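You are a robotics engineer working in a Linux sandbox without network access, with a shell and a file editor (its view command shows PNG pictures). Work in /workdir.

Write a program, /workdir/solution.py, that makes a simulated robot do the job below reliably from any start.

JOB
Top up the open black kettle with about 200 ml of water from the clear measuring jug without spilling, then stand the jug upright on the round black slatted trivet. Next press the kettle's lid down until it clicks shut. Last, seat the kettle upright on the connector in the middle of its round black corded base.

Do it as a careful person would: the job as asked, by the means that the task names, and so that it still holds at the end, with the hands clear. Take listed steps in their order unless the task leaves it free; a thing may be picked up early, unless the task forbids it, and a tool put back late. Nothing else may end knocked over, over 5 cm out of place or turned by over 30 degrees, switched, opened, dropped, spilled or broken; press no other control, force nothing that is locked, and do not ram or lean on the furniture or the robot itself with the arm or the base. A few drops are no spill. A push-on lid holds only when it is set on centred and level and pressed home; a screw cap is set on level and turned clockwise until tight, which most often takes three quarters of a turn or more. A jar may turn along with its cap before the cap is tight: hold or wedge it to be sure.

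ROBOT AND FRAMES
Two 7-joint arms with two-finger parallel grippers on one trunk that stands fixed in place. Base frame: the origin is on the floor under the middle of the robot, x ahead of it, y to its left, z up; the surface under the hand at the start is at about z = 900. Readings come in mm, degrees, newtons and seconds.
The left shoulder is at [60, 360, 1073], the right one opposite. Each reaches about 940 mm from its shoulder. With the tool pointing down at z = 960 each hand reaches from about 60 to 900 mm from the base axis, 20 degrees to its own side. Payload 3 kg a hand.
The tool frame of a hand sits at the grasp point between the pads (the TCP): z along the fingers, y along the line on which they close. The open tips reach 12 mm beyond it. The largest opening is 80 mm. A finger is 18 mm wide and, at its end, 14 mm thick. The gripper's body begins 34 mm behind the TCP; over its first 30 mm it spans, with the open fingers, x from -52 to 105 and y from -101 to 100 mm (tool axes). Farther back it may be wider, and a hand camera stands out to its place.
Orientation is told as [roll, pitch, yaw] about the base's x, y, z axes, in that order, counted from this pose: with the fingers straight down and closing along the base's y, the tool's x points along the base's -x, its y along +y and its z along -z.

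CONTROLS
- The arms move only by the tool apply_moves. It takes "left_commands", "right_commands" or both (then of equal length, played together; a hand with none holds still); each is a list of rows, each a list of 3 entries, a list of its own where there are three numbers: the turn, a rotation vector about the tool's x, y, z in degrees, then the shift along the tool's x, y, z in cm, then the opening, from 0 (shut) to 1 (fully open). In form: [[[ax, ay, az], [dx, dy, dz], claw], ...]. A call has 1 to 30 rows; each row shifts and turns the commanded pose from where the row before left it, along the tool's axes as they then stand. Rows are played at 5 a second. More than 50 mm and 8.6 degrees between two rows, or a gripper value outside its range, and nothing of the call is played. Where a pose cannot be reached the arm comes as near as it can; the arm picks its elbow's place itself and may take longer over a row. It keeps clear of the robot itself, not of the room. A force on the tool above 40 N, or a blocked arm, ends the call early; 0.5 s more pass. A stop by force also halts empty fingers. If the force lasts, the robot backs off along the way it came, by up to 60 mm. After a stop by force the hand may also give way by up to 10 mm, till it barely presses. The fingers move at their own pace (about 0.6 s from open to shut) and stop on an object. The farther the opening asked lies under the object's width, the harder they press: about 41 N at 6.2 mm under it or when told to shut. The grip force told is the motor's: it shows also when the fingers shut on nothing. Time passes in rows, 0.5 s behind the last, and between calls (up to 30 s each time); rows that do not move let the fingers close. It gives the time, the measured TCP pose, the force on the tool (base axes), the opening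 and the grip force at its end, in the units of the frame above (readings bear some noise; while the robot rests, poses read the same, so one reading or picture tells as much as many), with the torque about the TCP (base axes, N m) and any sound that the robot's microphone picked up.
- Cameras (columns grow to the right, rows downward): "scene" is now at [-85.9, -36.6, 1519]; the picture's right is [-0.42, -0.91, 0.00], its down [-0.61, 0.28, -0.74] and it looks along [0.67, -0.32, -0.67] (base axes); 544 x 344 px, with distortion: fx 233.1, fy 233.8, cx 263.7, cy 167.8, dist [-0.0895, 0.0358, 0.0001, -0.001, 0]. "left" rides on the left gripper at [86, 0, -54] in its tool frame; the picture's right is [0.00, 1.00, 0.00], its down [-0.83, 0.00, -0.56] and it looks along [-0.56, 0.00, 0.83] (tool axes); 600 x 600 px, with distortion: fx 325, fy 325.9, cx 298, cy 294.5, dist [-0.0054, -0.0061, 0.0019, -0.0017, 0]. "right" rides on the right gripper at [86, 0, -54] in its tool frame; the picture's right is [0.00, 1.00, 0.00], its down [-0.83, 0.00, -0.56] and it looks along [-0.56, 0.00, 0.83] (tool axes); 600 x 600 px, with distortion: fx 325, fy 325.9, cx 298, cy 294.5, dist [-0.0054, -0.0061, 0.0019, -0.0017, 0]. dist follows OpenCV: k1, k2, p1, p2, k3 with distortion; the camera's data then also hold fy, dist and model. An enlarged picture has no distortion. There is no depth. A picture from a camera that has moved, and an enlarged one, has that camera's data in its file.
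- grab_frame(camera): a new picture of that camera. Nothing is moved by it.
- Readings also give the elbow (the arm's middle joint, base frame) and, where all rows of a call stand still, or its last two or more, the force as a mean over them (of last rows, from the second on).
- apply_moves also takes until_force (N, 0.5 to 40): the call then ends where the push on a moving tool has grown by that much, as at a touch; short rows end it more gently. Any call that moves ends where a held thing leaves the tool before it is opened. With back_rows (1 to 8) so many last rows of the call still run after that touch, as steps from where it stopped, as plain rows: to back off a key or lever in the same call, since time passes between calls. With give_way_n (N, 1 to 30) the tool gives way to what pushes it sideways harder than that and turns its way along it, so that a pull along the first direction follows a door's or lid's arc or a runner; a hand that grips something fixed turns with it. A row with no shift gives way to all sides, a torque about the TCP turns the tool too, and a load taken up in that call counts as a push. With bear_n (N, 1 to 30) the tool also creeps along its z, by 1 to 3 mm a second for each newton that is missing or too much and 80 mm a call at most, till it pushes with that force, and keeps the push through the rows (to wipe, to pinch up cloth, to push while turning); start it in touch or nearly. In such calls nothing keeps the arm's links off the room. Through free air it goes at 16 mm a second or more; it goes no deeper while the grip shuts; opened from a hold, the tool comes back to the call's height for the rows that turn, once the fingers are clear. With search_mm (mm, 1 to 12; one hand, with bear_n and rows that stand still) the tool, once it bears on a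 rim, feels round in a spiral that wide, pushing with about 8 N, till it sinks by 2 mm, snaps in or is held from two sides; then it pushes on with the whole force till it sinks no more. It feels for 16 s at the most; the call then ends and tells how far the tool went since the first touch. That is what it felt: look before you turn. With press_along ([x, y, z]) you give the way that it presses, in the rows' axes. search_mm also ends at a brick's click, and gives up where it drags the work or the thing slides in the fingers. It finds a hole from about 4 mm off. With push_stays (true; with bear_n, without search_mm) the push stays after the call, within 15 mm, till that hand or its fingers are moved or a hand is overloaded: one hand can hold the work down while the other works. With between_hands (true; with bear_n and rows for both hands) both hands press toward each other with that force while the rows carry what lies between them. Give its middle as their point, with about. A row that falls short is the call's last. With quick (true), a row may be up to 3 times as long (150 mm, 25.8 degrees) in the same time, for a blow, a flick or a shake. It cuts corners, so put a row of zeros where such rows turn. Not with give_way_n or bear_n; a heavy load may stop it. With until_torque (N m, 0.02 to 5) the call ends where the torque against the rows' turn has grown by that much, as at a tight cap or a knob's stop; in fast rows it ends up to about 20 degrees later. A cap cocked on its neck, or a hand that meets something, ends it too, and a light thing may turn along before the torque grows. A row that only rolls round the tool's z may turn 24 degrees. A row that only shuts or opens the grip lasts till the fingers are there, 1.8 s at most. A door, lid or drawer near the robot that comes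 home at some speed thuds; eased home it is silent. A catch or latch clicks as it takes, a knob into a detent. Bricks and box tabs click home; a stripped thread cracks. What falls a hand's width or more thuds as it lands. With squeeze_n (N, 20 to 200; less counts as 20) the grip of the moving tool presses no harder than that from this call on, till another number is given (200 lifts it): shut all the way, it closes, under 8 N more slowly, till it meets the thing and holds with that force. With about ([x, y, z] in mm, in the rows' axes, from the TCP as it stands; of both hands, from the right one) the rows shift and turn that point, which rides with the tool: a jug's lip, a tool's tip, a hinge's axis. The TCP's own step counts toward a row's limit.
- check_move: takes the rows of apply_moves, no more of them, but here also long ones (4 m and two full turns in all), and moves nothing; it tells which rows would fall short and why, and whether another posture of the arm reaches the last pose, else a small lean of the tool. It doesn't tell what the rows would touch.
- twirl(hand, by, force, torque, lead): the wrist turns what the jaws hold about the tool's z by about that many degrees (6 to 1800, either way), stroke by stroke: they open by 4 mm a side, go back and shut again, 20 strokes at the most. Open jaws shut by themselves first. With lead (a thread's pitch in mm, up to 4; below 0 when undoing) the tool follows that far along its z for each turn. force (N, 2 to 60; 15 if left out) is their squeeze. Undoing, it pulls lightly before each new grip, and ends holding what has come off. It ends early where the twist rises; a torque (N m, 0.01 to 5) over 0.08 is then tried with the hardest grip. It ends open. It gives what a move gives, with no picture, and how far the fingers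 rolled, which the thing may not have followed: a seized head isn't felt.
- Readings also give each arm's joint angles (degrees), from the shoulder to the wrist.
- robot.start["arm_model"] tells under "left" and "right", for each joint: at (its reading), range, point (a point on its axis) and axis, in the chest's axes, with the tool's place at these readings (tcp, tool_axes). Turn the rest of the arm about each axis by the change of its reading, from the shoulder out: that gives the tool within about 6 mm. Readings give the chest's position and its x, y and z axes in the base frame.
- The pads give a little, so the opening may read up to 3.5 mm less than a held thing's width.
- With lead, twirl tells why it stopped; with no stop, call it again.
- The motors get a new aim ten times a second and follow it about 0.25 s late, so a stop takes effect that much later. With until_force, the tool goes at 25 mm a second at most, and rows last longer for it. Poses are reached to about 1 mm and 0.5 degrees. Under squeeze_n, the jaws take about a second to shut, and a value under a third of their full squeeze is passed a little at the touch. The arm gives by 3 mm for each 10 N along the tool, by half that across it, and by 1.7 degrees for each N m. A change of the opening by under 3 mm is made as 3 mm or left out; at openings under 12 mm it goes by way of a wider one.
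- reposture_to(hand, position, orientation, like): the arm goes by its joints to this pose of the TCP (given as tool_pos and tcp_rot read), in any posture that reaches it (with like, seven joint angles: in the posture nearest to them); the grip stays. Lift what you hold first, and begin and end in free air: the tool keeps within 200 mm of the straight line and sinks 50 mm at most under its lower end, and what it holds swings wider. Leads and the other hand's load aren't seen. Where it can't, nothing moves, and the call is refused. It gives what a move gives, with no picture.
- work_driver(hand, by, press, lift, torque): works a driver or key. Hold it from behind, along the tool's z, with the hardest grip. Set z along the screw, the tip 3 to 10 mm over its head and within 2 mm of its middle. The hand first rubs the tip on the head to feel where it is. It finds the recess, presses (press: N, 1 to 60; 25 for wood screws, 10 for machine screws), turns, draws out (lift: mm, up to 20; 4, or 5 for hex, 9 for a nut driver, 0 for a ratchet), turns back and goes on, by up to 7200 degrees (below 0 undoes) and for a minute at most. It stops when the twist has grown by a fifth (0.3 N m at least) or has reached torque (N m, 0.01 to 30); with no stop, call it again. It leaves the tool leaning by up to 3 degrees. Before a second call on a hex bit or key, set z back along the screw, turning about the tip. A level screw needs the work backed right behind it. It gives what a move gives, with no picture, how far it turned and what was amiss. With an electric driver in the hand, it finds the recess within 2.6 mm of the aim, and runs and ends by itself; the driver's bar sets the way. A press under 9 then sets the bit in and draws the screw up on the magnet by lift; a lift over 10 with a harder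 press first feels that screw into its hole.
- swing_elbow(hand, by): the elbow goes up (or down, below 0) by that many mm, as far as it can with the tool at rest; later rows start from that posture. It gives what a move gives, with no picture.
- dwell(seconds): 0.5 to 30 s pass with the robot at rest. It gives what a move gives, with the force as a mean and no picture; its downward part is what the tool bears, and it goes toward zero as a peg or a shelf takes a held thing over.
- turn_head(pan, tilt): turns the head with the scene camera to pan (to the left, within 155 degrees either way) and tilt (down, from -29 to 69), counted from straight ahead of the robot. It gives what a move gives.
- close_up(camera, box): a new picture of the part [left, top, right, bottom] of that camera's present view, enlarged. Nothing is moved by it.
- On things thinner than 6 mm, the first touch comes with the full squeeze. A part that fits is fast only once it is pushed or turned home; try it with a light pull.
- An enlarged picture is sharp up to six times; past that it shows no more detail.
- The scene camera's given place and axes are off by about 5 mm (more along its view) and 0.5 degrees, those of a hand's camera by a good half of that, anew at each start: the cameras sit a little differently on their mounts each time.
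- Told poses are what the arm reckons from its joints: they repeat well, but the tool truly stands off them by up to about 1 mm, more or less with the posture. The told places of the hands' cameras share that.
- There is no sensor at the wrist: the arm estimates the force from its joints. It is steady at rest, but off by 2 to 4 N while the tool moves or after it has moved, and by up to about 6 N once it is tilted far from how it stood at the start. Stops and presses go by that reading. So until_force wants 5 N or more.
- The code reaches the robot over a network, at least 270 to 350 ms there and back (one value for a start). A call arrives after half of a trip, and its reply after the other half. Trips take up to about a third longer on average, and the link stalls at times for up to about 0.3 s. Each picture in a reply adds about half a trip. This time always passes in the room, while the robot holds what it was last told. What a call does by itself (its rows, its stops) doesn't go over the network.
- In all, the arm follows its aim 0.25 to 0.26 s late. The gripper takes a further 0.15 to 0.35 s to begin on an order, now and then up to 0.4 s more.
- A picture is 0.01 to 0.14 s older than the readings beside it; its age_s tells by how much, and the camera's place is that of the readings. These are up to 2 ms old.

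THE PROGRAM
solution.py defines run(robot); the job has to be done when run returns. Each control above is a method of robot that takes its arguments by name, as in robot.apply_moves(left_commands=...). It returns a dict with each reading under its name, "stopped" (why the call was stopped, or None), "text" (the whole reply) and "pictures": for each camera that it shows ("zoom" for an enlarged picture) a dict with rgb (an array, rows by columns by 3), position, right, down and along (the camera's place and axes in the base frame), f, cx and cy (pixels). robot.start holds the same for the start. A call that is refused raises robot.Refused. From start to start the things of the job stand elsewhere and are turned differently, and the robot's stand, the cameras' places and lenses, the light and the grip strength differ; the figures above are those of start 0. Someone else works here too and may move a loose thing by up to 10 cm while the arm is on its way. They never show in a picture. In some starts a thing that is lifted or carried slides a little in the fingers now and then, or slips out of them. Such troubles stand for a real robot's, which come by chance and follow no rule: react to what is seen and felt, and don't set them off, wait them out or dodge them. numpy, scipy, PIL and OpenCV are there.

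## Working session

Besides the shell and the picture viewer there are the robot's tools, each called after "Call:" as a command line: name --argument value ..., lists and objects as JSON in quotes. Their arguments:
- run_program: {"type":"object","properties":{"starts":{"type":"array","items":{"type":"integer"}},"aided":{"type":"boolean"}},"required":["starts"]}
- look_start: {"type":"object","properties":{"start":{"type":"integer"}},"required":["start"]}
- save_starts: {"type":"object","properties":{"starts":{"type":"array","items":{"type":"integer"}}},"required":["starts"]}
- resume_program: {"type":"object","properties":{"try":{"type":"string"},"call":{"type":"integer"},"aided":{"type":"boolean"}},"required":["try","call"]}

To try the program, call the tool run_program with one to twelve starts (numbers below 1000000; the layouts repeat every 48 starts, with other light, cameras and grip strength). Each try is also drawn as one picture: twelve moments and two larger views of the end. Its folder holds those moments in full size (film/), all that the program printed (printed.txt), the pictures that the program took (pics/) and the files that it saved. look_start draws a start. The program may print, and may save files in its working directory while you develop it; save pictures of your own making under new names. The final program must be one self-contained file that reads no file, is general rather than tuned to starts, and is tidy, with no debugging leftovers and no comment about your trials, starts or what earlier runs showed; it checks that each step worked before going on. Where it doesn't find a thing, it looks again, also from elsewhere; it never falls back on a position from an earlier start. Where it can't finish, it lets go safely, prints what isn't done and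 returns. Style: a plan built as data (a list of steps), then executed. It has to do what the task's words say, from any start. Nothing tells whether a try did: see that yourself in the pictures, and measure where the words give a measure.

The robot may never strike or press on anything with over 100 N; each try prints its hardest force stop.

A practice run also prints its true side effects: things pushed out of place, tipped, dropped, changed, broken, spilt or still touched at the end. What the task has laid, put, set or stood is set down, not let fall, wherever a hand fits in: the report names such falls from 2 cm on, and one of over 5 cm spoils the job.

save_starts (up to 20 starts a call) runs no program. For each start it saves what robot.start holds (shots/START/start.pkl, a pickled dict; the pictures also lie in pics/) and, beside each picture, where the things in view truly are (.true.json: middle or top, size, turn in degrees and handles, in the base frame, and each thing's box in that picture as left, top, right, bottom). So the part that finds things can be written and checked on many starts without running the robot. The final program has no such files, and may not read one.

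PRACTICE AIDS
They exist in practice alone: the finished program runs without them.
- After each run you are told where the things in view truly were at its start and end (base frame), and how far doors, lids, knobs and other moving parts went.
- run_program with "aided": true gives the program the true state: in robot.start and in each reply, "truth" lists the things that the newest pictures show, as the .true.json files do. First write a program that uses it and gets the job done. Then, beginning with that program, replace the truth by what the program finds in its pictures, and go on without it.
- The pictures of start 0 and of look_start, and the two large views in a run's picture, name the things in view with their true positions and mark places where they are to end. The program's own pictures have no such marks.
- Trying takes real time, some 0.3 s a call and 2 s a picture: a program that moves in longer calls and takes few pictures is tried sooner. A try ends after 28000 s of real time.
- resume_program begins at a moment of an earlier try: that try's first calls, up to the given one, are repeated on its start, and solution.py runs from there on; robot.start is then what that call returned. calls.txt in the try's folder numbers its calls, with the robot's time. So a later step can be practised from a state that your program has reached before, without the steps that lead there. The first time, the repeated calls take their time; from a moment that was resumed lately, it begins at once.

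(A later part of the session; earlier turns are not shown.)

```bash
cd /workdir; wc -l src/*.py; cat src/a_geom.py src/b_arm.py src/c_things.py
```

```text
   97 src/a_geom.py
  226 src/b_arm.py
  217 src/c_things.py
  356 src/d_vision.py
  102 src/e_robot.py
  366 src/f_job.py
  184 src/g_steps.py
   10 src/x1.py
   27 src/x2.py
    3 src/x3.py
   10 src/x4.py
   13 src/x5.py
   27 src/x6.py
   16 src/x7.py
   84 src/z_debug.py
   14 src/z_ref.py
 1752 total
"""Top up the kettle from the jug, stand the jug on the trivet, shut the lid, seat the kettle.

Lengths are in mm, angles in degrees, volumes in ml. A pose is a 4x4 matrix in the base frame.
A place is (x, y, z, yaw, tilt): a thing's own x points to its handle, and tilt lowers its spout.
"""
import copy
import itertools
import math
from collections import namedtuple

import cv2
import numpy as np
from scipy.spatial.distance import cdist
from scipy.spatial.transform import Rotation

COUNTER = 900.0
UP = np.array([0.0, 0.0, 1.0])
TOOL_DOWN = np.diag([-1.0, 1.0, -1.0])


class Trouble(Exception):
    """A step did not work out."""


class Impasse(Trouble):
    """A step did not work out, and trying again would not help."""


# ---------------------------------------------------------------- geometry

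def unit(v):
    return np.asarray(v, float) / np.linalg.norm(v, axis=-1, keepdims=True)


def wrap(angle):
    return (angle + 180.0) % 360.0 - 180.0


def heading(angle):
    a = np.radians(angle)
    return np.stack([np.cos(a), np.sin(a), 0 * a], -1)


def bearing(v):
    return math.degrees(math.atan2(v[1], v[0]))


def about(axis, angle):
    """Rotation matrices about the x, y or z axis (0, 1, 2), for one angle or an array of them."""
    a = np.radians(angle)
    i, j = (axis + 1) % 3, (axis + 2) % 3
    r = np.zeros(np.shape(a) + (3, 3))
    r[..., axis, axis] = 1
    r[..., i, i] = r[..., j, j] = np.cos(a)
    r[..., j, i] = np.sin(a)
    r[..., i, j] = -r[..., j, i]
    return r


def pose(position, rotation=np.eye(3)):
    t = np.zeros(np.broadcast_shapes(np.shape(position)[:-1], rotation.shape[:-2]) + (4, 4))
    t[..., :3, :3], t[..., :3, 3], t[..., 3, 3] = rotation, position, 1
    return t


def pose_at(place):
    place = np.asarray(place, float)
    return pose(place[..., :3], about(2, place[..., 3]) @ about(1, -place[..., 4]))


def place_of(t):
    return np.r_[t[:3, 3], bearing(t[:3, 0]), math.degrees(math.asin(t[2, 0]))]


def moved(place, by):
    return np.r_[place[:3] + by, place[3:]]


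def carry(t, points):
    """Points given in the frame t, in the frame that t is given in."""
    return points @ np.swapaxes(t[..., :3, :3], -1, -2) + t[..., None, :3, 3]


def grid(*axes):
    return np.stack(np.meshgrid(*axes), -1).reshape(-1, len(axes)).astype(float)


def turn_between(a, b):
    return Rotation.from_matrix(a[:3, :3].T @ b[:3, :3]).as_rotvec(degrees=True)


def apart(a, b):
    """How far two poses of a thing differ, at its middle or toward its handle."""
    points = np.array([[0.0, 0, 0], [80, 0, 0]])
    return np.linalg.norm(carry(a, points) - carry(b, points), axis=1).max()


# ---------------------------------------------------------------- the arms
# The model is the right arm's; the left arm is its mirror image.

JOINT_LOW = np.array([-164.0, -99, -164, 6, -164, -33, -209])
JOINT_HIGH = np.array([164.0, 99, 164, 174, 164, 179, 119])
SHOULDER = np.array([60.0, -360, 1073])
UPPER_ARM = np.array([82.5, 0, 316])
FOREARM = np.array([-82.5, 0, 384])
WRIST = np.array([-88.0, 0, 207])
MIRROR = {"right": np.ones(3), "left": np.array([1.0, -1, 1])}
OTHER = {"right": "left", "left": "right"}
CAMERA_MOUNT = pose([86, 0, -54], np.array([[0, -0.8275, -0.5615], [1, 0, 0], [0, -0.5615, 0.8275]]))
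# Balls (x, y, z, radius) round the hand, in the tool frame.
HAND_BALLS = np.array([[0, -62, -66, 44], [0, 0, -66, 44], [0, 62, -66, 44], [80, 0, -66, 36],
                       [0, -36, -8, 22], [0, 36, -8, 22]], float)
SHOULDER_BALLS = np.array([[*SHOULDER * side, 130] for side in MIRROR.values()])
NO_BALLS = np.zeros((0, 4))


def mirrored(hand, t):
    m = np.r_[MIRROR[hand], 1]
    return t * m[:, None] * m


def links(q):
    """The axes of the seven links and the places of elbow, wrist and TCP."""
    axes = [about(2, q[..., 0])]
    for i in range(1, 7):
        axes.append(axes[-1] @ about(1 if i % 2 else 2, q[..., i]))
    elbow = SHOULDER + axes[2] @ UPPER_ARM
    wrist = elbow + axes[3] @ FOREARM
    return axes, elbow, wrist, wrist + axes[5] @ WRIST


def tool_at(hand, q):
    axes, _, _, tcp = links(q)
    return mirrored(hand, pose(tcp, axes[6]))


def step_toward(hand, q, tools):
    """One least-motion step of the joints toward tool poses, as the robot makes it, and the gap it had."""
    tools = mirrored(hand, tools)
    axes, elbow, wrist, tcp = links(q)
    spin = np.stack([axes[i][..., 1 if i % 2 else 2] for i in range(7)], 1)
    arms = tcp[:, None] - np.stack([SHOULDER + 0 * tcp] * 3 + [elbow, wrist, wrist, tcp], 1)
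    jacobian = np.concatenate([np.cross(spin, arms) / 1000, spin], 2)
    turn = np.cross(axes[6], tools[..., :3, :3], axis=-2).sum(-1) / 2
    gap = np.concatenate([(tools[..., :3, 3] - tcp) / 1000, turn], 1)
    pull = np.linalg.solve(np.swapaxes(jacobian, 1, 2) @ jacobian + 1e-5 * np.eye(6), gap[..., None])
    return q + np.degrees(jacobian @ pull)[..., 0], 1000 * np.linalg.norm(gap, axis=1)


def solve(hand, q, tools):
    """Postures at the tool poses, found from the guesses q, and which of them got there."""
    for _ in range(24):
        reached, gap = step_toward(hand, q, tools)
        step = reached - q
        q = q + step * (25 / np.maximum(abs(step).max(1, keepdims=True), 25))
        q = q.clip(JOINT_LOW + 3, JOINT_HIGH - 3)
    return q, (gap < 0.5) & (abs(tool_at(hand, q) - tools)[:, :3, :3].max((1, 2)) < 0.05)


def random_postures(count):
    return np.random.default_rng(0).uniform([-130, -70, -130, 50, -140, 0, -195], [130, 70, 130, 160, 140, 165, 105],
                                            (count, 7))


def balls_in(t, balls):
    centres = carry(t, balls[..., :3])
    return np.concatenate([centres, np.broadcast_to(balls[..., 3:], centres.shape[:-1] + (1,))], -1)


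def arm_balls(hand, q):
    """Balls round the links, and the tool pose."""
    axes, elbow, wrist, tcp = links(q)
    upper, lower = SHOULDER + 316 * axes[2][..., 2], wrist - 384 * axes[3][..., 2]
    flange = tcp - 207 * axes[6][..., 2]
    centres = np.stack([(SHOULDER + upper) / 2, (upper + elbow) / 2, elbow, 0.75 * lower + 0.25 * wrist,
                        (lower + wrist) / 2, 0.25 * lower + 0.75 * wrist, wrist, flange,
                        tcp - 130 * axes[6][..., 2]], -2) * MIRROR[hand]
    radii = np.broadcast_to([70.0, 75, 90, 65, 75, 90, 90, 70, 55], centres.shape[:-1])
    return np.concatenate([centres, radii[..., None]], -1), mirrored(hand, pose(tcp, axes[6]))


def gap_to_posts(balls, posts):
    """Least distance from balls to upright cylinders (x, y, top, radius)."""
    d = balls[..., None, :3] - posts[:, :3]
    side = np.hypot(d[..., 0], d[..., 1]) - posts[:, 3]
    outside = np.hypot(np.maximum(side, 0), np.maximum(d[..., 2], 0))
    return (outside - balls[..., 3:]).min((-1, -2), initial=999)


def gap_to_balls(balls, others):
    d = cdist(balls.reshape(-1, 4)[:, :3], others[:, :3]) - others[:, 3]
    return (d.min(1, initial=999).reshape(balls.shape[:-1]) - balls[..., 3]).min(-1)


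def gap_to_blocks(balls, blocks):
    d = np.maximum(blocks[:, 0] - balls[..., None, :3], balls[..., None, :3] - blocks[:, 1])
    return (np.sqrt((np.maximum(d, 0) ** 2).sum(-1)) - balls[..., 3:]).min((-1, -2), initial=999)


class Room:
    """What one arm has to keep clear of: the things as posts by name, fixed blocks, and the other arm's balls."""

    def __init__(self, hand, posts, blocks, other_arm=NO_BALLS):
        self.hand, self.posts, self.blocks, self.other_arm = hand, posts, blocks, other_arm

    def posts_but(self, *names):
        return np.vstack([NO_BALLS] + [posts for name, posts in self.posts.items() if name not in names])

    def ease(self, q, touching=(), held=None, load=NO_BALLS, bulk=NO_BALLS):
        """How much room postures leave, at the joints' limits and round the arm: under 0 there is none.

        The balls of a load, which has to keep clear of the room, and of a bulk, which the arm has to, are in the tool frame.
        """
        arm, tool = arm_balls(self.hand, q)
        hand = balls_in(tool, np.vstack([HAND_BALLS, load]))
        both = np.concatenate([arm, hand], -2)
        gap = np.minimum.reduce([
            gap_to_posts(arm, self.posts_but(held)) - 10,
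            gap_to_posts(hand, self.posts_but(held, *touching)),
            gap_to_blocks(both, self.blocks),
            gap_to_balls(both, self.other_arm) - 20,
            gap_to_balls(hand, SHOULDER_BALLS),
            gap_to_balls(balls_in(np.linalg.inv(tool), arm[..., :6, :]), bulk),
            (arm[..., 2] - arm[..., 3]).min(-1) - COUNTER - 20,
            (hand[..., 2] - hand[..., 3])[..., :len(HAND_BALLS)].min(-1) - COUNTER])
        joints = np.minimum(q - JOINT_LOW, JOINT_HIGH - q).min(-1) - 3
        return np.minimum.reduce([gap / 2, joints, q[..., 3] - 28])

    def postures(self, tool, touching=(), count=24):
        """A spread of postures that reach a tool pose and have room."""
        q, there = solve(self.hand, random_postures(300), tool)
        q = q[there]
        ease = self.ease(q, touching=touching)
        chosen = []
        for i in np.argsort(-ease):
            if ease[i] > 0 and all(abs(q[i] - other).max() > 9 for other in chosen):
                chosen.append(q[i])
        return chosen[:count]

    def lookouts(self, start, name, outline, distances, slopes, screen):
        """Roomy postures from which the camera sees a thing's outline past the screening balls, the handiest first."""
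        distance, slope, turn, roll = grid(distances, slopes, range(0, 360, 20), range(0, 360, 45)).T
        axes = about(2, turn) @ about(1, 90 + slope) @ about(2, roll)
        eyes = outline.mean(0) - distance[:, None] * axes[:, :, 2]
        rays = (eyes[:, None] + np.linspace(0.1, 0.95, 12)[:, None, None, None] * (outline - eyes[:, None])).transpose(1, 2, 0, 3)
        rays = np.insert(rays, 3, 10, -1)
        gaps = [gap_to_posts(rays, self.posts_but(name)), gap_to_balls(rays, screen), gap_to_blocks(rays, self.blocks)]
        hidden = (np.min(gaps, 0) < 0).mean(1)
        tools = np.tile(pose(eyes, axes @ about(0, -10)) @ np.linalg.inv(CAMERA_MOUNT), (3, 1, 1))
        q, there = solve(self.hand, np.repeat([start, *random_postures(2)], len(eyes), 0), tools)
        q, cost = q[there], np.tile(600 * hidden + 0.5 * distance, 3)[there]
        ease = self.ease(q)
        cost += np.linalg.norm(q - start, axis=1) - 8 * np.minimum(ease, 20)
        return [q[i] for i in np.argsort(cost) if ease[i] > 8]

    def path(self, start, goal):
        """Postures that lead from one posture to another in up to three straight joint moves, or None."""
        ends = np.array([start, goal])
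        at_ends = self.ease(ends)

        def free(a, b):
            q = a + np.linspace(0, 1, 30)[:, None, None] * (b - a)
            least = (at_ends - 2 + 0.2 * np.linalg.norm(q[..., None, :] - ends, axis=-1)).min(-1)
            return (self.ease(q) >= np.minimum(least, 8)).all(0)

        if free(start, goal)[0]:
            return [goal]
        spread = random_postures(300)
        around = (spread - spread.mean(0)) * 0.3
        vias = np.vstack([ends.mean(0) + around, start + around / 2, goal + around / 2, spread])
        firsts, lasts = vias[free(start, vias)], vias[free(vias, goal)]
        i, j = np.unravel_index(np.argsort(cdist(firsts, lasts), None)[:900], (len(firsts), len(lasts)))
        paths = [[firsts[i[k]], lasts[j[k]], goal] for k in np.flatnonzero(free(firsts[i], lasts[j]))] if len(i) else []
        return min(paths, key=lambda path: np.linalg.norm(np.diff([start, *path], axis=0), axis=1).sum(), default=None)


# On a leg the tool rides at `grip` on a frame, for which ways(place) lists the ways on from a place.
# A route's trail holds its start posture and then the postures passed on each leg.
Leg = namedtuple("Leg", "ways grip touching held load bulk price")
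Route = namedtuple("Route", "ease cost trail place ways")


def routes(room, starts, first, legs, least=0, slack=0, width=30):
    """Start postures and way points, leg by leg, the roomiest first. Some slack may be given for the first steps."""
    beam = [Route(20.0, 0.0, [q[None]], first, []) for q in starts]
    for leg in legs:
        trials = [(route, np.vstack([route.place, *way])) for route in beam for way in leg.ways(route.place)]
        if not trials:
            return []
        ease, q = np.array([r.ease for r, _ in trials]), np.array([r.trail[-1][-1] for r, _ in trials])
        points = np.array([way for _, way in trials])
        cost = np.array([r.cost for r, _ in trials]) + leg.price(points[:, -1])
        alive, trail = np.arange(len(trials)), [q.copy()]
        for start, span in zip(points.swapaxes(0, 1), np.diff(points, axis=1).swapaxes(0, 1)):
            steps = np.ceil(np.maximum(np.linalg.norm(span[:, :3], axis=1) / 45, abs(span[:, 3:]).max(1) / 9))
            for i in range(1, int(steps.max()) + 1):
                go = alive[steps[alive] >= i]
                if not len(go):
                    break
                tools = pose_at(start[go] + span[go] * (i / steps[go])[:, None]) @ leg.grip
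                reached = step_toward(room.hand, q[go], tools)[0]
                reached, gap = step_toward(room.hand, reached, tools)
                jump = abs(reached - q[go]).max(1)
                slack = max(slack - 3, 0)
                here = room.ease(reached, leg.touching, leg.held, leg.load, leg.bulk) + slack
                ease[go] = np.minimum.reduce([ease[go], here, 40 - gap, 45 - jump])
                cost[go] += jump / 150
                q[go] = reached
                trail.append(q.copy())
                alive = alive[ease[alive] > least]
        trail = np.array(trail)
        beam = [Route(ease[i], cost[i], trials[i][0].trail + [trail[:, i]], points[i, -1],
                      trials[i][0].ways + [points[i, 1:]]) for i in alive[np.argsort((cost - ease)[alive])[:width]]]
    return beam


def swept_by(hand, postures, load=NO_BALLS):
    """Balls round all that an arm passes through."""
    arm, tool = arm_balls(hand, postures)
    balls = np.concatenate([arm, balls_in(tool, np.vstack([HAND_BALLS, load]))], -2).reshape(-1, 4)
    return balls[np.unique(np.round(balls / [60, 60, 60, 30]), axis=0, return_index=True)[1]]


# ---------------------------------------------------------------- the things and the ways to handle them

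JUG_LIP = np.array([-71.0, 0.0, 145.0])
# The water that stays in the jug (second row) at a tilt (first row).
STAYS_IN_JUG = np.array([[44, 48, 52, 56, 60, 64, 68, 72, 76, 80, 84],
                         [539, 474, 403, 333, 268, 209, 157, 110, 69, 35, 10]])
KETTLE_RIM = 196.0
# How high in the trivet and the base a load comes to rest.
SEATS = {"trivet": 18.0, "base": 16.5}
# Upright cylinders (x, y, top, radius) round each thing, in its own frame.
POSTS = {
    "jug": [[0, 0, 145, 62], [-55, 0, 145, 20], [85, 0, 137, 20]],
    "kettle": [[0, 0, 200, 74], [-62, 0, 198, 20], [112, 0, 190, 28], [56, -97, 30, 18]],
    "open lid": [[58, -42, 296, 16], [58, 0, 316, 24], [58, 42, 296, 16]],
    "trivet": [[0, 0, 18, 90]],
    "base": [[0, 0, 24, 90]],
}
# Balls (x, y, z, radius) round what is carried, in its own frame.
BALLS = {"jug": np.array([[0, 0, 45, 62], [0, 0, 105, 68], [95, 0, 45, 22]], float),
         "kettle": np.array([[0, 0, 50, 76], [0, 0, 145, 76], [120, 0, 60, 25], [56, -97, 22, 20],
                             [60, 0, 292, 24], [58, -38, 268, 20], [58, 38, 268, 20]], float)}
# How far a thing shifts along and turns about its own axes in the fingers: commonly, and when it slips.
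PLAY = {"jug": [2, 0, 2, 0, 3, 0], "kettle": [2.5, 1.5, 0, 2, 3, 2]}
SLIP = {"jug": [7, 0, 7, 0, 5, 0], "kettle": [4, 1, 0, 3.5, 4, 5]}
REACH_IN = 60.0
HOVER = 40.0


# Blocks round what stands in the kitchen, and its free worktop, from the hob's near left corner.
KITCHEN = {
    "wall": [(498, -2000, 0), (900, 2000, 2000)],
    "hood": [(38, -900, 720), (498, 5, 2000)],
    "tap": [(20, 915, 0), (270, 1030, 350)],
    "pot": [(120, -340, 0), (440, 5, 140)],
    "bottles": [(440, 0, 0), (498, 130, 270)],
    "mug": [(390, 175, 0), (480, 262, 100)],
    "bowl": [(295, 310, 0), (460, 460, 85)],
    "carton": [(395, 440, 0), (470, 505, 210)],
    "utensils": [(-290, -360, 0), (60, -195, 35)],
}
WORKTOP = np.array([(-276, -190), (498, 738)])
# Until the hob is found: the counter with all that may stand on it, and wherever the hood may hang.
UNKNOWN_KITCHEN = [[(150, -2000, 0), (2000, 2000, 1220)], [(520, -2000, 1620), (2000, -330, 3000)]]
MAST = np.array([(-220, -110, 0), (-10, 110, 1650)])


def room_posts(things, lid_open):
    lid = {"kettle": POSTS["open lid"]} if lid_open else {}
    return {name: balls_in(t, np.array(POSTS[name] + lid.get(name, []), float)) for name, t in things.items()}


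def room_blocks(hob):
    return np.array([MAST, *(UNKNOWN_KITCHEN if hob is None else np.array(list(KITCHEN.values())) + hob)])


def pinch_grip(x, z, pitch, turned):
    """The tool across a handle, leaning away from the body, with its camera over the body or turned outward."""
    return pose([x, 0, z], about(1, pitch) @ TOOL_DOWN @ about(2, 180 * turned))


def side_grip(x, z, angle):
    """The tool level, one finger under a handle's top bar and one over it, with the camera outward."""
    along, outward = -heading(angle), heading(angle - 90 * np.sign(angle))
    return pose([x, 0, z], np.column_stack([outward, np.cross(along, outward), along]))


def swivelled(grip, angle):
    """A pinch grip after the thing has sagged between the pads."""
    return pose(grip[:3, 3], about(1, angle) @ grip[:3, :3])


POURING_GRIPS = [pinch_grip(77, 129, pitch, False) for pitch in (35, 15)]
CARRYING_GRIPS = [side_grip(81, 179, angle) for angle in (-55, 55, -66, 66)]
SLIDING_GRIPS = {
    "jug": [pinch_grip(*place, turned) for place in ((78, 129, 0), (77, 129, 35), (82, 132, -15)) for turned in (False, True)],
    "kettle": CARRYING_GRIPS[:2] + [pinch_grip(*place, True) for place in ((115, 168, 45), (110, 173, 25), (95, 179, 0))],
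}
LID_GRIP = pose([0, 0, 0], TOOL_DOWN)
# Where each thing is easy to work with: least x, y, yaw, and the room that it needs behind the counter's edge.
HANDY = {"jug": (380, -280, 15, 110), "kettle": (400, 50, 105, 120)}


def backed(place, grip, distance):
    """The place at which the tool has drawn back along its fingers."""
    return moved(place, -distance * (pose_at(place) @ grip)[:3, 2])


def pouring_place(kettle, yaw, tilt):
    """The tilted jug with its lip over the kettle's mouth, as low as its wall allows and away from the lid."""
    aside = kettle[:3, :3] @ [-21 * abs(math.sin(math.radians(yaw - place_of(kettle)[3]))), 0, 0]
    out = np.interp(tilt, [0, 35, 48], [70, 35, 19])
    over = np.interp(tilt, [0, 35, 48, 60, 72], [165, 85, 52, 36, 26])
    lip = kettle[:3, 3] + aside + out * heading(yaw) + (KETTLE_RIM + over) * UP
    return np.r_[lip - pose_at([0, 0, 0, yaw, tilt])[:3, :3] @ JUG_LIP, yaw, tilt]


def nearby_turns(start, goal):
    """The goal yaw, reached from the start yaw one way round or the other."""
    short = wrap(goal - start)
    return [start + short] + ([start + short - 360 * np.sign(short)] if abs(short) > 90 else [])


def ways_to_kettle(kettle, place):
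    spout = place_of(kettle)[3] + 180
    for offset in range(-90, 91, 15):
        for yaw in nearby_turns(place[3], spout + offset):
            ready = pouring_place(kettle, yaw, 20)
            for z in (ready[2], COUNTER + 280, COUNTER + 350):
                yield [np.r_[place[:2], z, place[3:]], np.r_[ready[:2], z, ready[3:]], ready]


def ways_over(spot, place):
    """Ways up, across and down to a spot, where the jug may face anywhere."""
    for turn in range(-180, 181, 20):
        for z in (max(place[2], spot[2]), COUNTER + 200, COUNTER + 350):
            yield [np.r_[place[:2], z, place[3:]], np.r_[spot[:2], z, place[3] + turn, 0], np.r_[spot, place[3] + turn, 0]]


def ways_across(spot, place):
    """Low ways to a spot, where the kettle may face anywhere."""
    for turn in range(-240, 241, 12):
        goal = np.r_[spot, place[3] + turn, 0]
        for way, turned in ((0.5, 0.5), (0.3, 0.8), (0.7, 0.3)):
            yield [place + (goal - place) * [way, way, 1, turned, 1], goal]


def handy_place(name, hob):
    x, y, yaw, margin = HANDY[name]
    return np.array([max(x, hob[0] + WORKTOP[0, 0] + margin), y, COUNTER, yaw, 0])


def awkwardness(name, hob, places):
    off = places - handy_place(name, hob)
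    turn = np.maximum(abs(wrap(off[..., 3])) - {"jug": 50, "kettle": 12}[name], 0)
    return np.maximum(np.linalg.norm(off[..., :2], axis=-1) - 40, 0) / 12 + turn / 4


def ways_to_handy(name, hob, place):
    handy = handy_place(name, hob)
    spots = [handy[:2] + by for by in ((0, 0), (0, 70), (0, -70), (60, 0))] + [(handy[:2] + place[:2]) / 2, place[:2]]
    for spot in spots:
        for turn in range(-240, 241, 20):
            yield [np.r_[spot, place[2], place[3] + turn, 0]]


def leg(ways, grip, held=None, touching=(), loaded=True, price=lambda places: 0):
    bulk = balls_in(np.linalg.inv(grip), BALLS[held]) if held else NO_BALLS
    return Leg(ways, grip, touching, held, bulk if loaded else NO_BALLS, bulk, price)


def taking_legs(name, grip, lift):
    return [leg(lambda p: [[backed(p, grip, -REACH_IN)]], grip, touching=[name]),
            leg(lambda p: [[moved(p, lift * UP)]], grip, name, loaded=False)]


def leaving_leg(name, grip, drop):
    leaving = leg(lambda p: [[moved(p, -drop * UP), backed(moved(p, -drop * UP), grip, REACH_IN)]], grip, name, loaded=False)
    return leaving._replace(bulk=np.vstack([leaving.bulk, leaving.bulk + [0, 0, REACH_IN, 0]]))


def sliding_legs(name, grip, ways, price=lambda places: 0):
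    return [leg(ways, grip, name, price=price), leaving_leg(name, grip, 0)]


def placing_legs(name, spot, grip, under=()):
    ways = ways_over if name == "jug" else ways_across
    return [leg(lambda p: ways(spot + HOVER * UP, p), grip, name, under), leaving_leg(name, grip, HOVER)]


def seat_on(things, name):
    return things[name][:3, 3] + SEATS[name] * UP


def trivet_legs(things, grip):
    return placing_legs("jug", seat_on(things, "trivet"), grip, ["trivet"])


def seating_legs(things, grip):
    return placing_legs("kettle", seat_on(things, "base"), grip, ["base"])


def gauging_legs(things, grip):
    """Back over the bare counter where the jug stood, and on to the trivet."""
    return placing_legs("jug", things["jug"][:3, 3], swivelled(grip, 4))[:1] + trivet_legs(things, swivelled(grip, 7))


def pouring_legs(things, grip, sags=(4,)):
    """To the kettle, tipping for each further sag that there may be, and on."""
    kettle = things["kettle"]
    return [leg(lambda p: ways_to_kettle(kettle, p), grip, "jug"),
            *[leg(lambda p: [[pouring_place(kettle, p[3], tilt) for tilt in (35, 48, 60, 79, 48, 20)]], swivelled(grip, sag),
                  "jug", loaded=False) for sag in sags],
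            *gauging_legs(things, swivelled(grip, 4))]


def lid_frame(angle):
    return pose([63, 0, 198], about(1, angle))


def opening_legs(kettle):
    """Down to a shut lid's knob, round the hinge with the tool leaning back as it goes, and away."""
    arc = [np.r_[(kettle @ lid_frame(angle) @ [-75, 0, 22, 1])[:3], place_of(kettle)[3], -0.8 * angle]
           for angle in np.linspace(0, 90, 10)]
    return [leg(lambda p, way=way: [way], LID_GRIP, touching=["kettle"])
            for way in (arc[:1], arc[1:], [backed(arc[-1], LID_GRIP, REACH_IN)])]


def shutting_legs(kettle):
    """Down behind the open lid, forward over the mouth to swing it down, down on its knob, and up."""
    def through(*points):
        return leg(lambda p: [[np.r_[point, p[3:]] for point in carry(kettle, np.array(points, float))]], LID_GRIP,
                   touching=["kettle"])

    return [through((105, 0, 306)), through((60, 0, 306), (25, 0, 300), (-12, 0, 275)),
            through((-12, 0, 226)), through((-12, 0, 310))]
```

```bash
cd /workdir; cat src/d_vision.py
```

```text
# ---------------------------------------------------------------- seeing
# Each thing is found by laying the edges of its shape on the edges in the pictures.

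def ring(radius, z, count=40):
    return heading(np.linspace(0, 360, count, endpoint=False)) * np.reshape(radius, (-1, 1)) + z * UP


def spouted_ring(radius, z, spout, count=72):
    off_spout = np.linspace(-180, 180, count, endpoint=False)
    return ring(radius + spout * np.exp(-(off_spout / 17.2) ** 2), z, count)


def turned(profile):
    return np.vstack([ring(radius, z) for radius, z in profile])


def box(low, high):
    return np.array([[x, y, z] for x in (low[0], high[0]) for y in (low[1], high[1]) for z in (low[2], high[2])], float)


def tube(points, radius):
    ball = np.vstack([ring(radius * math.cos(a), radius * math.sin(a), 12) for a in np.linspace(-1.3, 1.3, 7)])
    return [np.vstack([ball + a, ball + b]) for a, b in zip(points, points[1:])]


def jug_bore(z):
    return 47.5 + 0.069 * z


def jug_scale():
    """Points on the jug's red scale: its lines, and the figures beside the long ones."""
    marks = [(120.2, 70), (107, 102), (93.5, 79), (79.3, 102), (64.8, 79), (49.7, 102)]
    return np.vstack([heading(-np.arange(first, 111.5, 2.0)) * (jug_bore(z) + 2.2) + z * UP for z, first in marks])


def kettle_solids(lid_angle):
    handle = [(62, 179), (100, 179), (120, 163), (125, 120), (126, 65), (113, 46), (80, 36)]
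    lid = [turned([(52, -8), (59, 0), (36, 5)]).clip([-42.5, -60, -60], 60) + [-62, 0, 0],
           turned([(12.3, 18), (12.3, 21.5), (8, 26)]) + [-75, 0, 0]]
    return ([turned([(76.5, 0), (78.8, 5), (69.6, 100), (57.5, 196)]),
             np.vstack([spouted_ring(57.5, 196, 18.5)[32:41], [-62, 0, 157]]),
             carry(pose_at([0, 0, 0, -60, 0]), box((97, -12, 20), (125.5, 12, 24)))]
            + tube(np.insert(handle, 1, 0, axis=1), 11.4) + [carry(lid_frame(lid_angle), part) for part in lid])


def both_fingers(parts, width):
    return [(np.array(part, float) + [0, width / 2, 0]) * [1, side, 1] for part in parts for side in (1, -1)]


def hand_solids(width):
    fingers = [box((-10, -1, -10), (10, 16, 12.5)),
               np.vstack([box((-11, 5, -14), (10, 18, -6)), box((-13, 4, -40), (13, 30, -24))])]
    return both_fingers(fingers, width) + [box((-34, -60, -60), (24, 60, -34))]


# The borders on a finger, in the tool frame with the pad's face at y = 0.
FINGER_BORDERS = [[(8.0, 2.0, 10.4), (8.1, 13.0, 10.6)], [(8.4, 9.6, 9.5), (8.5, 9.6, -4.0)],
                  [(8.6, 14.5, 9.0), (8.9, 14.4, -4.5)], [(6.4, 8.8, -4.9), (-8.6, 8.6, -5.1)],
                  [(-9.4, 7.5, -4.9), (-9.0, 1.5, -5.0)], [(8.5, 16.6, -6.1), (10.6, 24.2, -21.0)],
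                  [(-10.0, 9.0, -6.2), (-10.6, 16.9, -20.5)], [(9.4, 12.2, -22.9), (-7.6, 11.7, -23.2)]]
# A shape has dark solids, seen by their outline; thin lines, dark or light; or borders of any contrast.
# It may bear red marks.
SHAPES = {
    "jug": {"lines": [np.vstack([spouted_ring(58.75, 144.5, 12)] * 2)[:73]], "marks": [jug_scale()]},
    "open kettle": {"solids": kettle_solids(82)},
    "shut kettle": {"solids": kettle_solids(0)},
    "trivet": {"solids": [turned([(88, 11), (90, 14.5), (88, 18)])]},
    "base": {"solids": [turned([(90, 1.2), (90, 23.3)])]},
    "hob": {"solids": [box((0, -580, 2), (470, 0, 4))]},
}
# How far a standing thing may be from a first guess, along and about its own axes. The base may lie on its cord.
LEEWAY = {"jug": [20, 20, 0, 0, 0, 3], "kettle": [20, 20, 0, 0, 0, 20], "raised kettle": [20, 20, 3, 2, 2, 20],
          "trivet": [20, 20, 0, 0, 0, 0], "base": [20, 20, 4, 3, 3, 0], "hob": [20, 20, 0, 0, 0, 0]}


def shape_in(t, shape):
    return {kind: [carry(t, part) for part in parts] for kind, parts in shape.items()}


class View:
    """A picture, the camera's true pose, and a mask of the parts that are not to be trusted."""

    def __init__(self, picture, mount=np.eye(4)):
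        axes = np.column_stack([picture["right"], picture["down"], picture["along"]])
        self.told = pose(picture["position"], Rotation.from_matrix(axes).as_matrix())
        self.pose = self.told @ mount
        self.focal = np.array([picture["f"], picture.get("fy", picture["f"])])
        self.centre = np.array([picture["cx"], picture["cy"]])
        self.lens = picture.get("dist", np.zeros(5))
        self.rgb = cv2.GaussianBlur(picture["rgb"].astype(np.float32), (0, 0), 0.6)
        self.light = self.rgb.max(2)
        self.red = cv2.GaussianBlur(np.log((self.rgb[..., 0] + 15) / (self.rgb[..., 1] + 15)), (0, 0), 1)
        self.clear = np.ones(self.light.shape, np.uint8)

    def project(self, points):
        p = (points - self.pose[:3, 3]) @ self.pose[:3, :3]
        xy = (p[..., :2] / np.maximum(p[..., 2:], 5)).clip(-1.6, 1.6)
        x, y, r2 = xy[..., :1], xy[..., 1:], (xy ** 2).sum(-1, keepdims=True)
        k1, k2, p1, p2 = self.lens[:4]
        bent = xy * (1 + k1 * r2 + k2 * r2 ** 2 + 2 * p1 * y + 2 * p2 * x) + r2 * [p2, p1]
        return self.centre + self.focal * bent

    def draw(self, mask, points, value):
        if ((points - self.pose[:3, 3]) @ self.pose[:3, 2]).max() > 20:
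            cv2.fillConvexPoly(mask, cv2.convexHull(np.round(self.project(points)).astype(np.int32)), value)

    def hide(self, solids):
        for points in solids:
            self.draw(self.clear, points, 0)

    def past(self, shape, t):
        """This view without the part that a thing covers."""
        view = copy.copy(self)
        view.clear = self.clear.copy()
        view.hide(shape_in(t, shape).get("solids", []))
        return view

    def hide_balls(self, balls):
        self.hide([tube([ball[:3]] * 2, 1.08 * ball[3])[0] for ball in balls
                   if (ball[:3] - self.pose[:3, 3]) @ self.pose[:3, 2] > ball[3] / 2])

    def sample(self, image, pixels):
        flat = pixels.reshape(-1, pixels.shape[-2], 2).astype(np.float32)
        values = np.vstack([cv2.remap(image, part, None, cv2.INTER_LINEAR)
                            for part in np.array_split(flat, len(flat) // 30000 + 1)])
        return values.reshape(pixels.shape[:-1] + image.shape[2:])

    def sees(self, pixels, normals):
        return (self.sample(self.clear, pixels + 3 * normals) > 0) & (self.sample(self.clear, pixels - 3 * normals) > 0)


def spread_along(points, pixels, spacing):
    """Points at an even spacing along a line as it is pictured, and its normals there."""
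    steps = np.diff(pixels, axis=0)
    ends = np.r_[0, np.cumsum(np.linalg.norm(steps, axis=1) + 1e-9)]
    at = np.arange(spacing / 2, ends[-1], spacing)
    i = np.searchsorted(ends, at) - 1
    share = ((at - ends[i]) / (ends[i + 1] - ends[i]))[:, None]
    return points[i] + share * (points[i + 1] - points[i]), unit(steps[i])[:, ::-1] * [1, -1]


def edges(shape, t, view, spacing=4.0):
    """Points of a shape that show as edges in a view, in its own frame, and their outward normals in the picture."""
    found = [spread_along(line, view.project(carry(t, line)), spacing)
             for kind in ("lines", "borders") for line in shape.get(kind, [])]
    covered = np.zeros(view.light.shape, np.uint8)
    for solid in shape.get("solids", []):
        view.draw(covered, carry(t, solid), 1)
    for solid in shape.get("solids", []):
        pixels = view.project(carry(t, solid))
        hull = cv2.convexHull(pixels.astype(np.float32), returnPoints=False)[:, 0]
        hull = np.r_[hull, hull[0]]
        points, normals = spread_along(solid[hull], pixels[hull], spacing * max(1, pixels_per_mm(view, carry(t, solid)) / 1.5))
        if len(points):
            outside = view.sample(covered, view.project(carry(t, points)) + 3 * normals) == 0
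            found.append((points[outside], normals[outside]))
    return tuple(np.vstack(part) for part in zip((np.zeros((0, 3)), np.zeros((0, 2))), *found))


def contrast(shape, view, pixels, normals, gap):
    """How much the picture looks like the shape's kind of edge at these pixels, from 0 to 1, and in grey levels."""
    inner, outer = (view.sample(view.light, pixels + side * gap * normals) for side in (-1, 1))
    change = abs(outer - inner) if "borders" in shape else outer - inner
    if "lines" in shape:
        line = sum(view.sample(view.light, pixels + side * gap * normals) for side in (-0.3, 0, 0.3)) / 3
        change = np.maximum(np.minimum(inner, outer) - line, 0.6 * (line - np.maximum(inner, outer)))
    return np.maximum(change, 0) / (np.maximum(inner, outer) + 25), change


def pixels_per_mm(view, points):
    return view.focal[0] / np.median(np.linalg.norm(points - view.pose[:3, 3], axis=-1))


def matches(shape, t, view, reach):
    """Edge points of the shape, their normals, the nearest edges found in the picture, and how clear these are."""
    points, normals = edges(shape, t, view)
    pixels = view.project(carry(t, points))
    seen = view.sees(pixels, normals) if len(points) else np.zeros(0, bool)
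    points, normals, pixels = points[seen], normals[seen], pixels[seen]
    if not len(points):
        return points, normals, pixels, np.zeros(0)
    offsets = np.arange(-reach, reach + 0.1, 0.25)
    probes = pixels[:, None] + offsets[:, None] * normals[:, None]
    gap = max(2.2, 2.6 * pixels_per_mm(view, carry(t, points))) if "lines" in shape else 1.2
    strength, change = contrast(shape, view, probes, normals[:, None], gap)
    peak = np.zeros(change.shape, bool)
    peak[:, 1:-1] = (change[:, 1:-1] >= change[:, :-2]) & (change[:, 1:-1] > change[:, 2:])
    worth = peak * np.minimum(strength, 0.35) * (1 - 0.5 * (offsets / reach) ** 2)
    best, row = worth.argmax(1), np.arange(len(points))
    return points, normals, probes[row, best], np.clip(peak[row, best] * strength[row, best] / 0.12 - 0.3, 0, 1)


def nudged(t, change):
    return t @ pose(change[..., :3], Rotation.from_rotvec(change[..., 3:], degrees=True).as_matrix())


def refine(shape, guess, views, leeway, reaches=(9, 7, 5, 4, 3, 3)):
    """The pose that lays the shape's edges best on the pictures, the share of them that fit, and their count.

    leeway says how far the pose may be from the guess, along and about the thing's own axes.
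    """
    change, leeway = np.zeros(6), np.maximum(leeway, 1e-4)
    for reach in reaches:
        pairs = [(view, *matches(shape, nudged(guess, change), view, reach)) for view in views]
        clearness = np.concatenate([pair[4] for pair in pairs])

        def misses(c):
            return np.concatenate([((view.project(carry(nudged(guess, c), points)) - found) * normals).sum(1)
                                   for view, points, normals, found, _ in pairs])

        for _ in range(3):
            miss = misses(change)
            slope = np.column_stack([(misses(change + 0.05 * e) - miss) / 0.05 for e in np.eye(6)])
            weight = 0.3 * clearness / (1 + (miss / (0.25 * reach)) ** 2)
            change -= np.linalg.solve(slope.T * weight @ slope + np.diag(leeway ** -2.0),
                                      slope.T * weight @ miss + change / leeway ** 2)
    fitting = (clearness > 0.3) & (abs(misses(change)) < 2)
    return nudged(guess, change), fitting.sum() / max(len(fitting), 1), len(fitting)


def likeness(shape, t, nearby, views):
    """A rough score for each of many poses near t."""
    score, total = np.zeros(len(nearby)), 10
    for view in views:
        points, normals = edges(shape, t, view, 8)
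        if len(points):
            scale = pixels_per_mm(view, carry(t, points))
            pixels = view.project(carry(nearby, points))
            if "lines" in shape:
                gap = max(2.4, 2.6 * scale)
                strength = np.max([contrast(shape, view, pixels + side * gap * normals, normals, gap)[0]
                                   for side in (-0.6, 0, 0.6)], 0).clip(0, 0.25)
            else:
                strength = contrast(shape, view, pixels, normals, np.clip(6 * scale, 4, 12))[0].clip(0, 0.6)
            seen = view.sees(pixels, normals)
            score, total = score + (strength * seen).sum(1), total + (0.25 + 0.75 * seen).sum(1)
    return score / total


def marks_on(shape, poses, views):
    """How well a shape's marks, if it has any, show in some poses: from 0 to 1."""
    score = np.zeros(np.shape(poses)[:-2])
    for view, points in itertools.product(views, shape.get("marks", [])):
        under, on, over = (view.sample(view.red, view.project(carry(poses, points + z * UP))) for z in (-6.5, 0, 6.5))
        score += ((on - np.maximum(under, over)) / 0.06).clip(0, 1).mean(-1) / len(views)
    return score


def search(shape, leeway, views, low, high, z):
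    """Fits (pose, share, count) of an upright shape between two corners of the counter, the likeliest first."""
    step = 5 if "lines" in shape else 10
    near = pose(grid(*[np.arange(-40, 40, step) + step / 2] * 2, [0]))
    found, yaws = [], range(0, 360, 20) if leeway[5] >= 20 else [0]
    for x, y, yaw in grid(np.arange(low[0], high[0], 80) + 40, np.arange(low[1], high[1], 80) + 40, yaws):
        t = pose_at([x, y, z, yaw, 0])
        score = likeness(shape, t, near @ t, views)
        found.append((score.max(), near[score.argmax()] @ t))
    chosen = []
    for _, t in sorted(found, key=lambda f: -f[0]):
        if len(chosen) < 8 and all(math.dist(t[:2, 3], c[:2, 3]) > 25 or abs(turn_between(t, c)[2]) > 25 for c in chosen):
            chosen.append(t)
    fits = [settle(shape, leeway, t, views) for t in chosen]
    return sorted(fits, key=merit, reverse=True)


def merit(fit):
    return fit[1] * fit[2] / (fit[2] + 30)


def settle(shape, leeway, guess, views):
    """The best upright fit close to a guess. A marked shape is otherwise almost round, so it may face anywhere."""
    if "marks" in shape:
        guess = refine(shape, guess, views, leeway)[0]
        facings = nudged(guess, grid([0], [0], [0], [0], [0], range(0, 360, 4)))
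        score = [likeness(shape, t, t[None], views)[0] for t in facings] + 0.1 * marks_on(shape, facings, views)
        guess = facings[score.argmax()]
    elif leeway[5]:
        nearby = nudged(guess, grid([-3, 0, 3], [-3, 0, 3], [0], [0], [0], np.arange(-12, 13, 3)))
        guess = nearby[likeness(shape, guess, nearby, views).argmax()]
    offsets = grid([0, -6, 6], [0, -6, 6], [0], [0], [0], [0])[:9 if leeway[2] else 1]
    return max((refine(shape, t, views, leeway) for t in nudged(guess, offsets)), key=merit)


def likeliest(shape, around, spread, views, count):
    """The likeliest of many poses scattered round a guess."""
    poses = nudged(around, np.random.default_rng(0).normal(size=(count, 6)) * spread)
    return poses[(likeness(shape, around, poses, views) + 0.3 * marks_on(shape, poses, views)).argmax()]


def in_hand(shape, name, taken, grip, tool, views):
    """The pose and share of a held thing's fit. Since it was taken it may have sagged, and seldom slipped."""
    pivot, slip, sag = pose(taken[:3, 3]), np.array(SLIP[name]), np.eye(6)[4]
    shape = shape_in(np.linalg.inv(pivot), shape)
    first, last = (tool @ np.linalg.inv(g) @ pivot for g in (taken, grip))
    tried = [(0.0, last)] + [(0.02, likeliest(shape, t, 14 * sag, views, 400)) for t in (first, last)]
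    for angle in (2, -7, -16, -25):
        rough = likeliest(shape, nudged(first, angle * sag), slip, views, 5000)
        tried.append((0.1 if "marks" in shape else 0.03, likeliest(shape, rough, slip / 3, views, 1500)))
    fits = []
    for doubt, guess in tried:
        t, share, _ = refine(shape, guess, views, np.maximum(PLAY[name], [1, 1, 1, 0.4, 0.4, 0.4]), (10, 7, 5, 4, 3))
        change = np.r_[(np.linalg.inv(guess) @ t)[:3, 3], turn_between(guess, t)] * np.sign(PLAY[name])
        fits.append((share + marks_on(shape, t, views) - doubt, nudged(guess, change) @ np.linalg.inv(pivot), share))
    return max(fits, key=lambda fit: fit[0])[1:]


def open_lid_in(views, kettle):
    """The share of an open lid's outline that shows over the kettle, and the count of its points in view."""
    views = [view.past(SHAPES["shut kettle"], kettle @ pose(3 * UP)) for view in views]
    return refine(SHAPES["open kettle"], kettle, views, [1, 1, 1, 0, 0, 1], (5, 4))[1:]


def stripes_on(t, views):
    """How strongly a dark disc is striped."""
    across = np.arange(-46, 46.1, 2)
    points = carry(t, grid(across, across, [18]))
    stripes = []
    for view in views:
        pixels = view.project(points)
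        if view.sample(view.clear, pixels).mean() > 0.9:
            patch = view.sample(view.light, pixels).reshape(len(across), -1)
            stripes.append(abs(patch - cv2.GaussianBlur(patch, (0, 0), 4)).mean() / np.median(view.light))
    return max(stripes, default=0)


def water_edge(jug, view, levels):
    """How well the water's edge shows at each of some levels on the jug's axis."""
    around = heading(np.arange(0, 360, 3))
    depth = levels[:, None] - jug_bore(levels)[:, None] * (around @ jug[2, :3]) / jug[2, 2]
    pixels = view.project(carry(jug, (jug_bore(depth) + 0.2)[..., None] * around + depth[..., None] * UP))
    normals = unit(pixels - pixels.mean(1, keepdims=True))
    inner, outer = (np.log(view.sample(view.rgb, pixels + side * 1.5 * normals) + 10) for side in (-1, 1))
    darker = outer - inner
    return (darker[..., 0].clip(0, 0.25) + 2 * (darker[..., 0] - darker[..., 2]).clip(-0.05, 0.08)).mean(1)


def water_in(jug, view, least, most):
    """The volume within bounds that suits a view of the jug best, and how clearly it shows."""
    levels = np.arange(4, 100, 0.25)
    volumes = math.pi * (levels - 3.5) * jug_bore((levels + 3.5) / 2) ** 2 / 1000
    score = water_edge(jug, view, levels) * (volumes > least) * (volumes < most)
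    return volumes[score.argmax()], score.max()


def true_mount(pictures, width):
    """Where a hand's camera really sits, from where it is told to, judged by the fingers in its pictures."""
    shape = shape_in(np.linalg.inv(CAMERA_MOUNT), {"borders": both_fingers(FINGER_BORDERS, width)})
    views = [View({**picture, "position": np.zeros(3), "right": [1, 0, 0], "down": [0, 1, 0], "along": UP})
             for picture in pictures]
    shifts = grid(*[np.arange(-11, 11.1, 0.8)] * 2, np.arange(-15, 15.1, 1.5))[:, None]
    points, normals = edges(shape, np.eye(4), views[0], 8)
    score = np.min([contrast(shape, view, view.project(points + shifts), normals, 2.5)[0] for view in views], 0)
    guess = pose(shifts[np.minimum(score, 0.3).sum(1).argmax(), 0])
    return np.linalg.inv(refine(shape, guess, views, [5, 5, 5, 0.3, 0.3, 0.3], (4, 3, 3, 2.5))[0])
```

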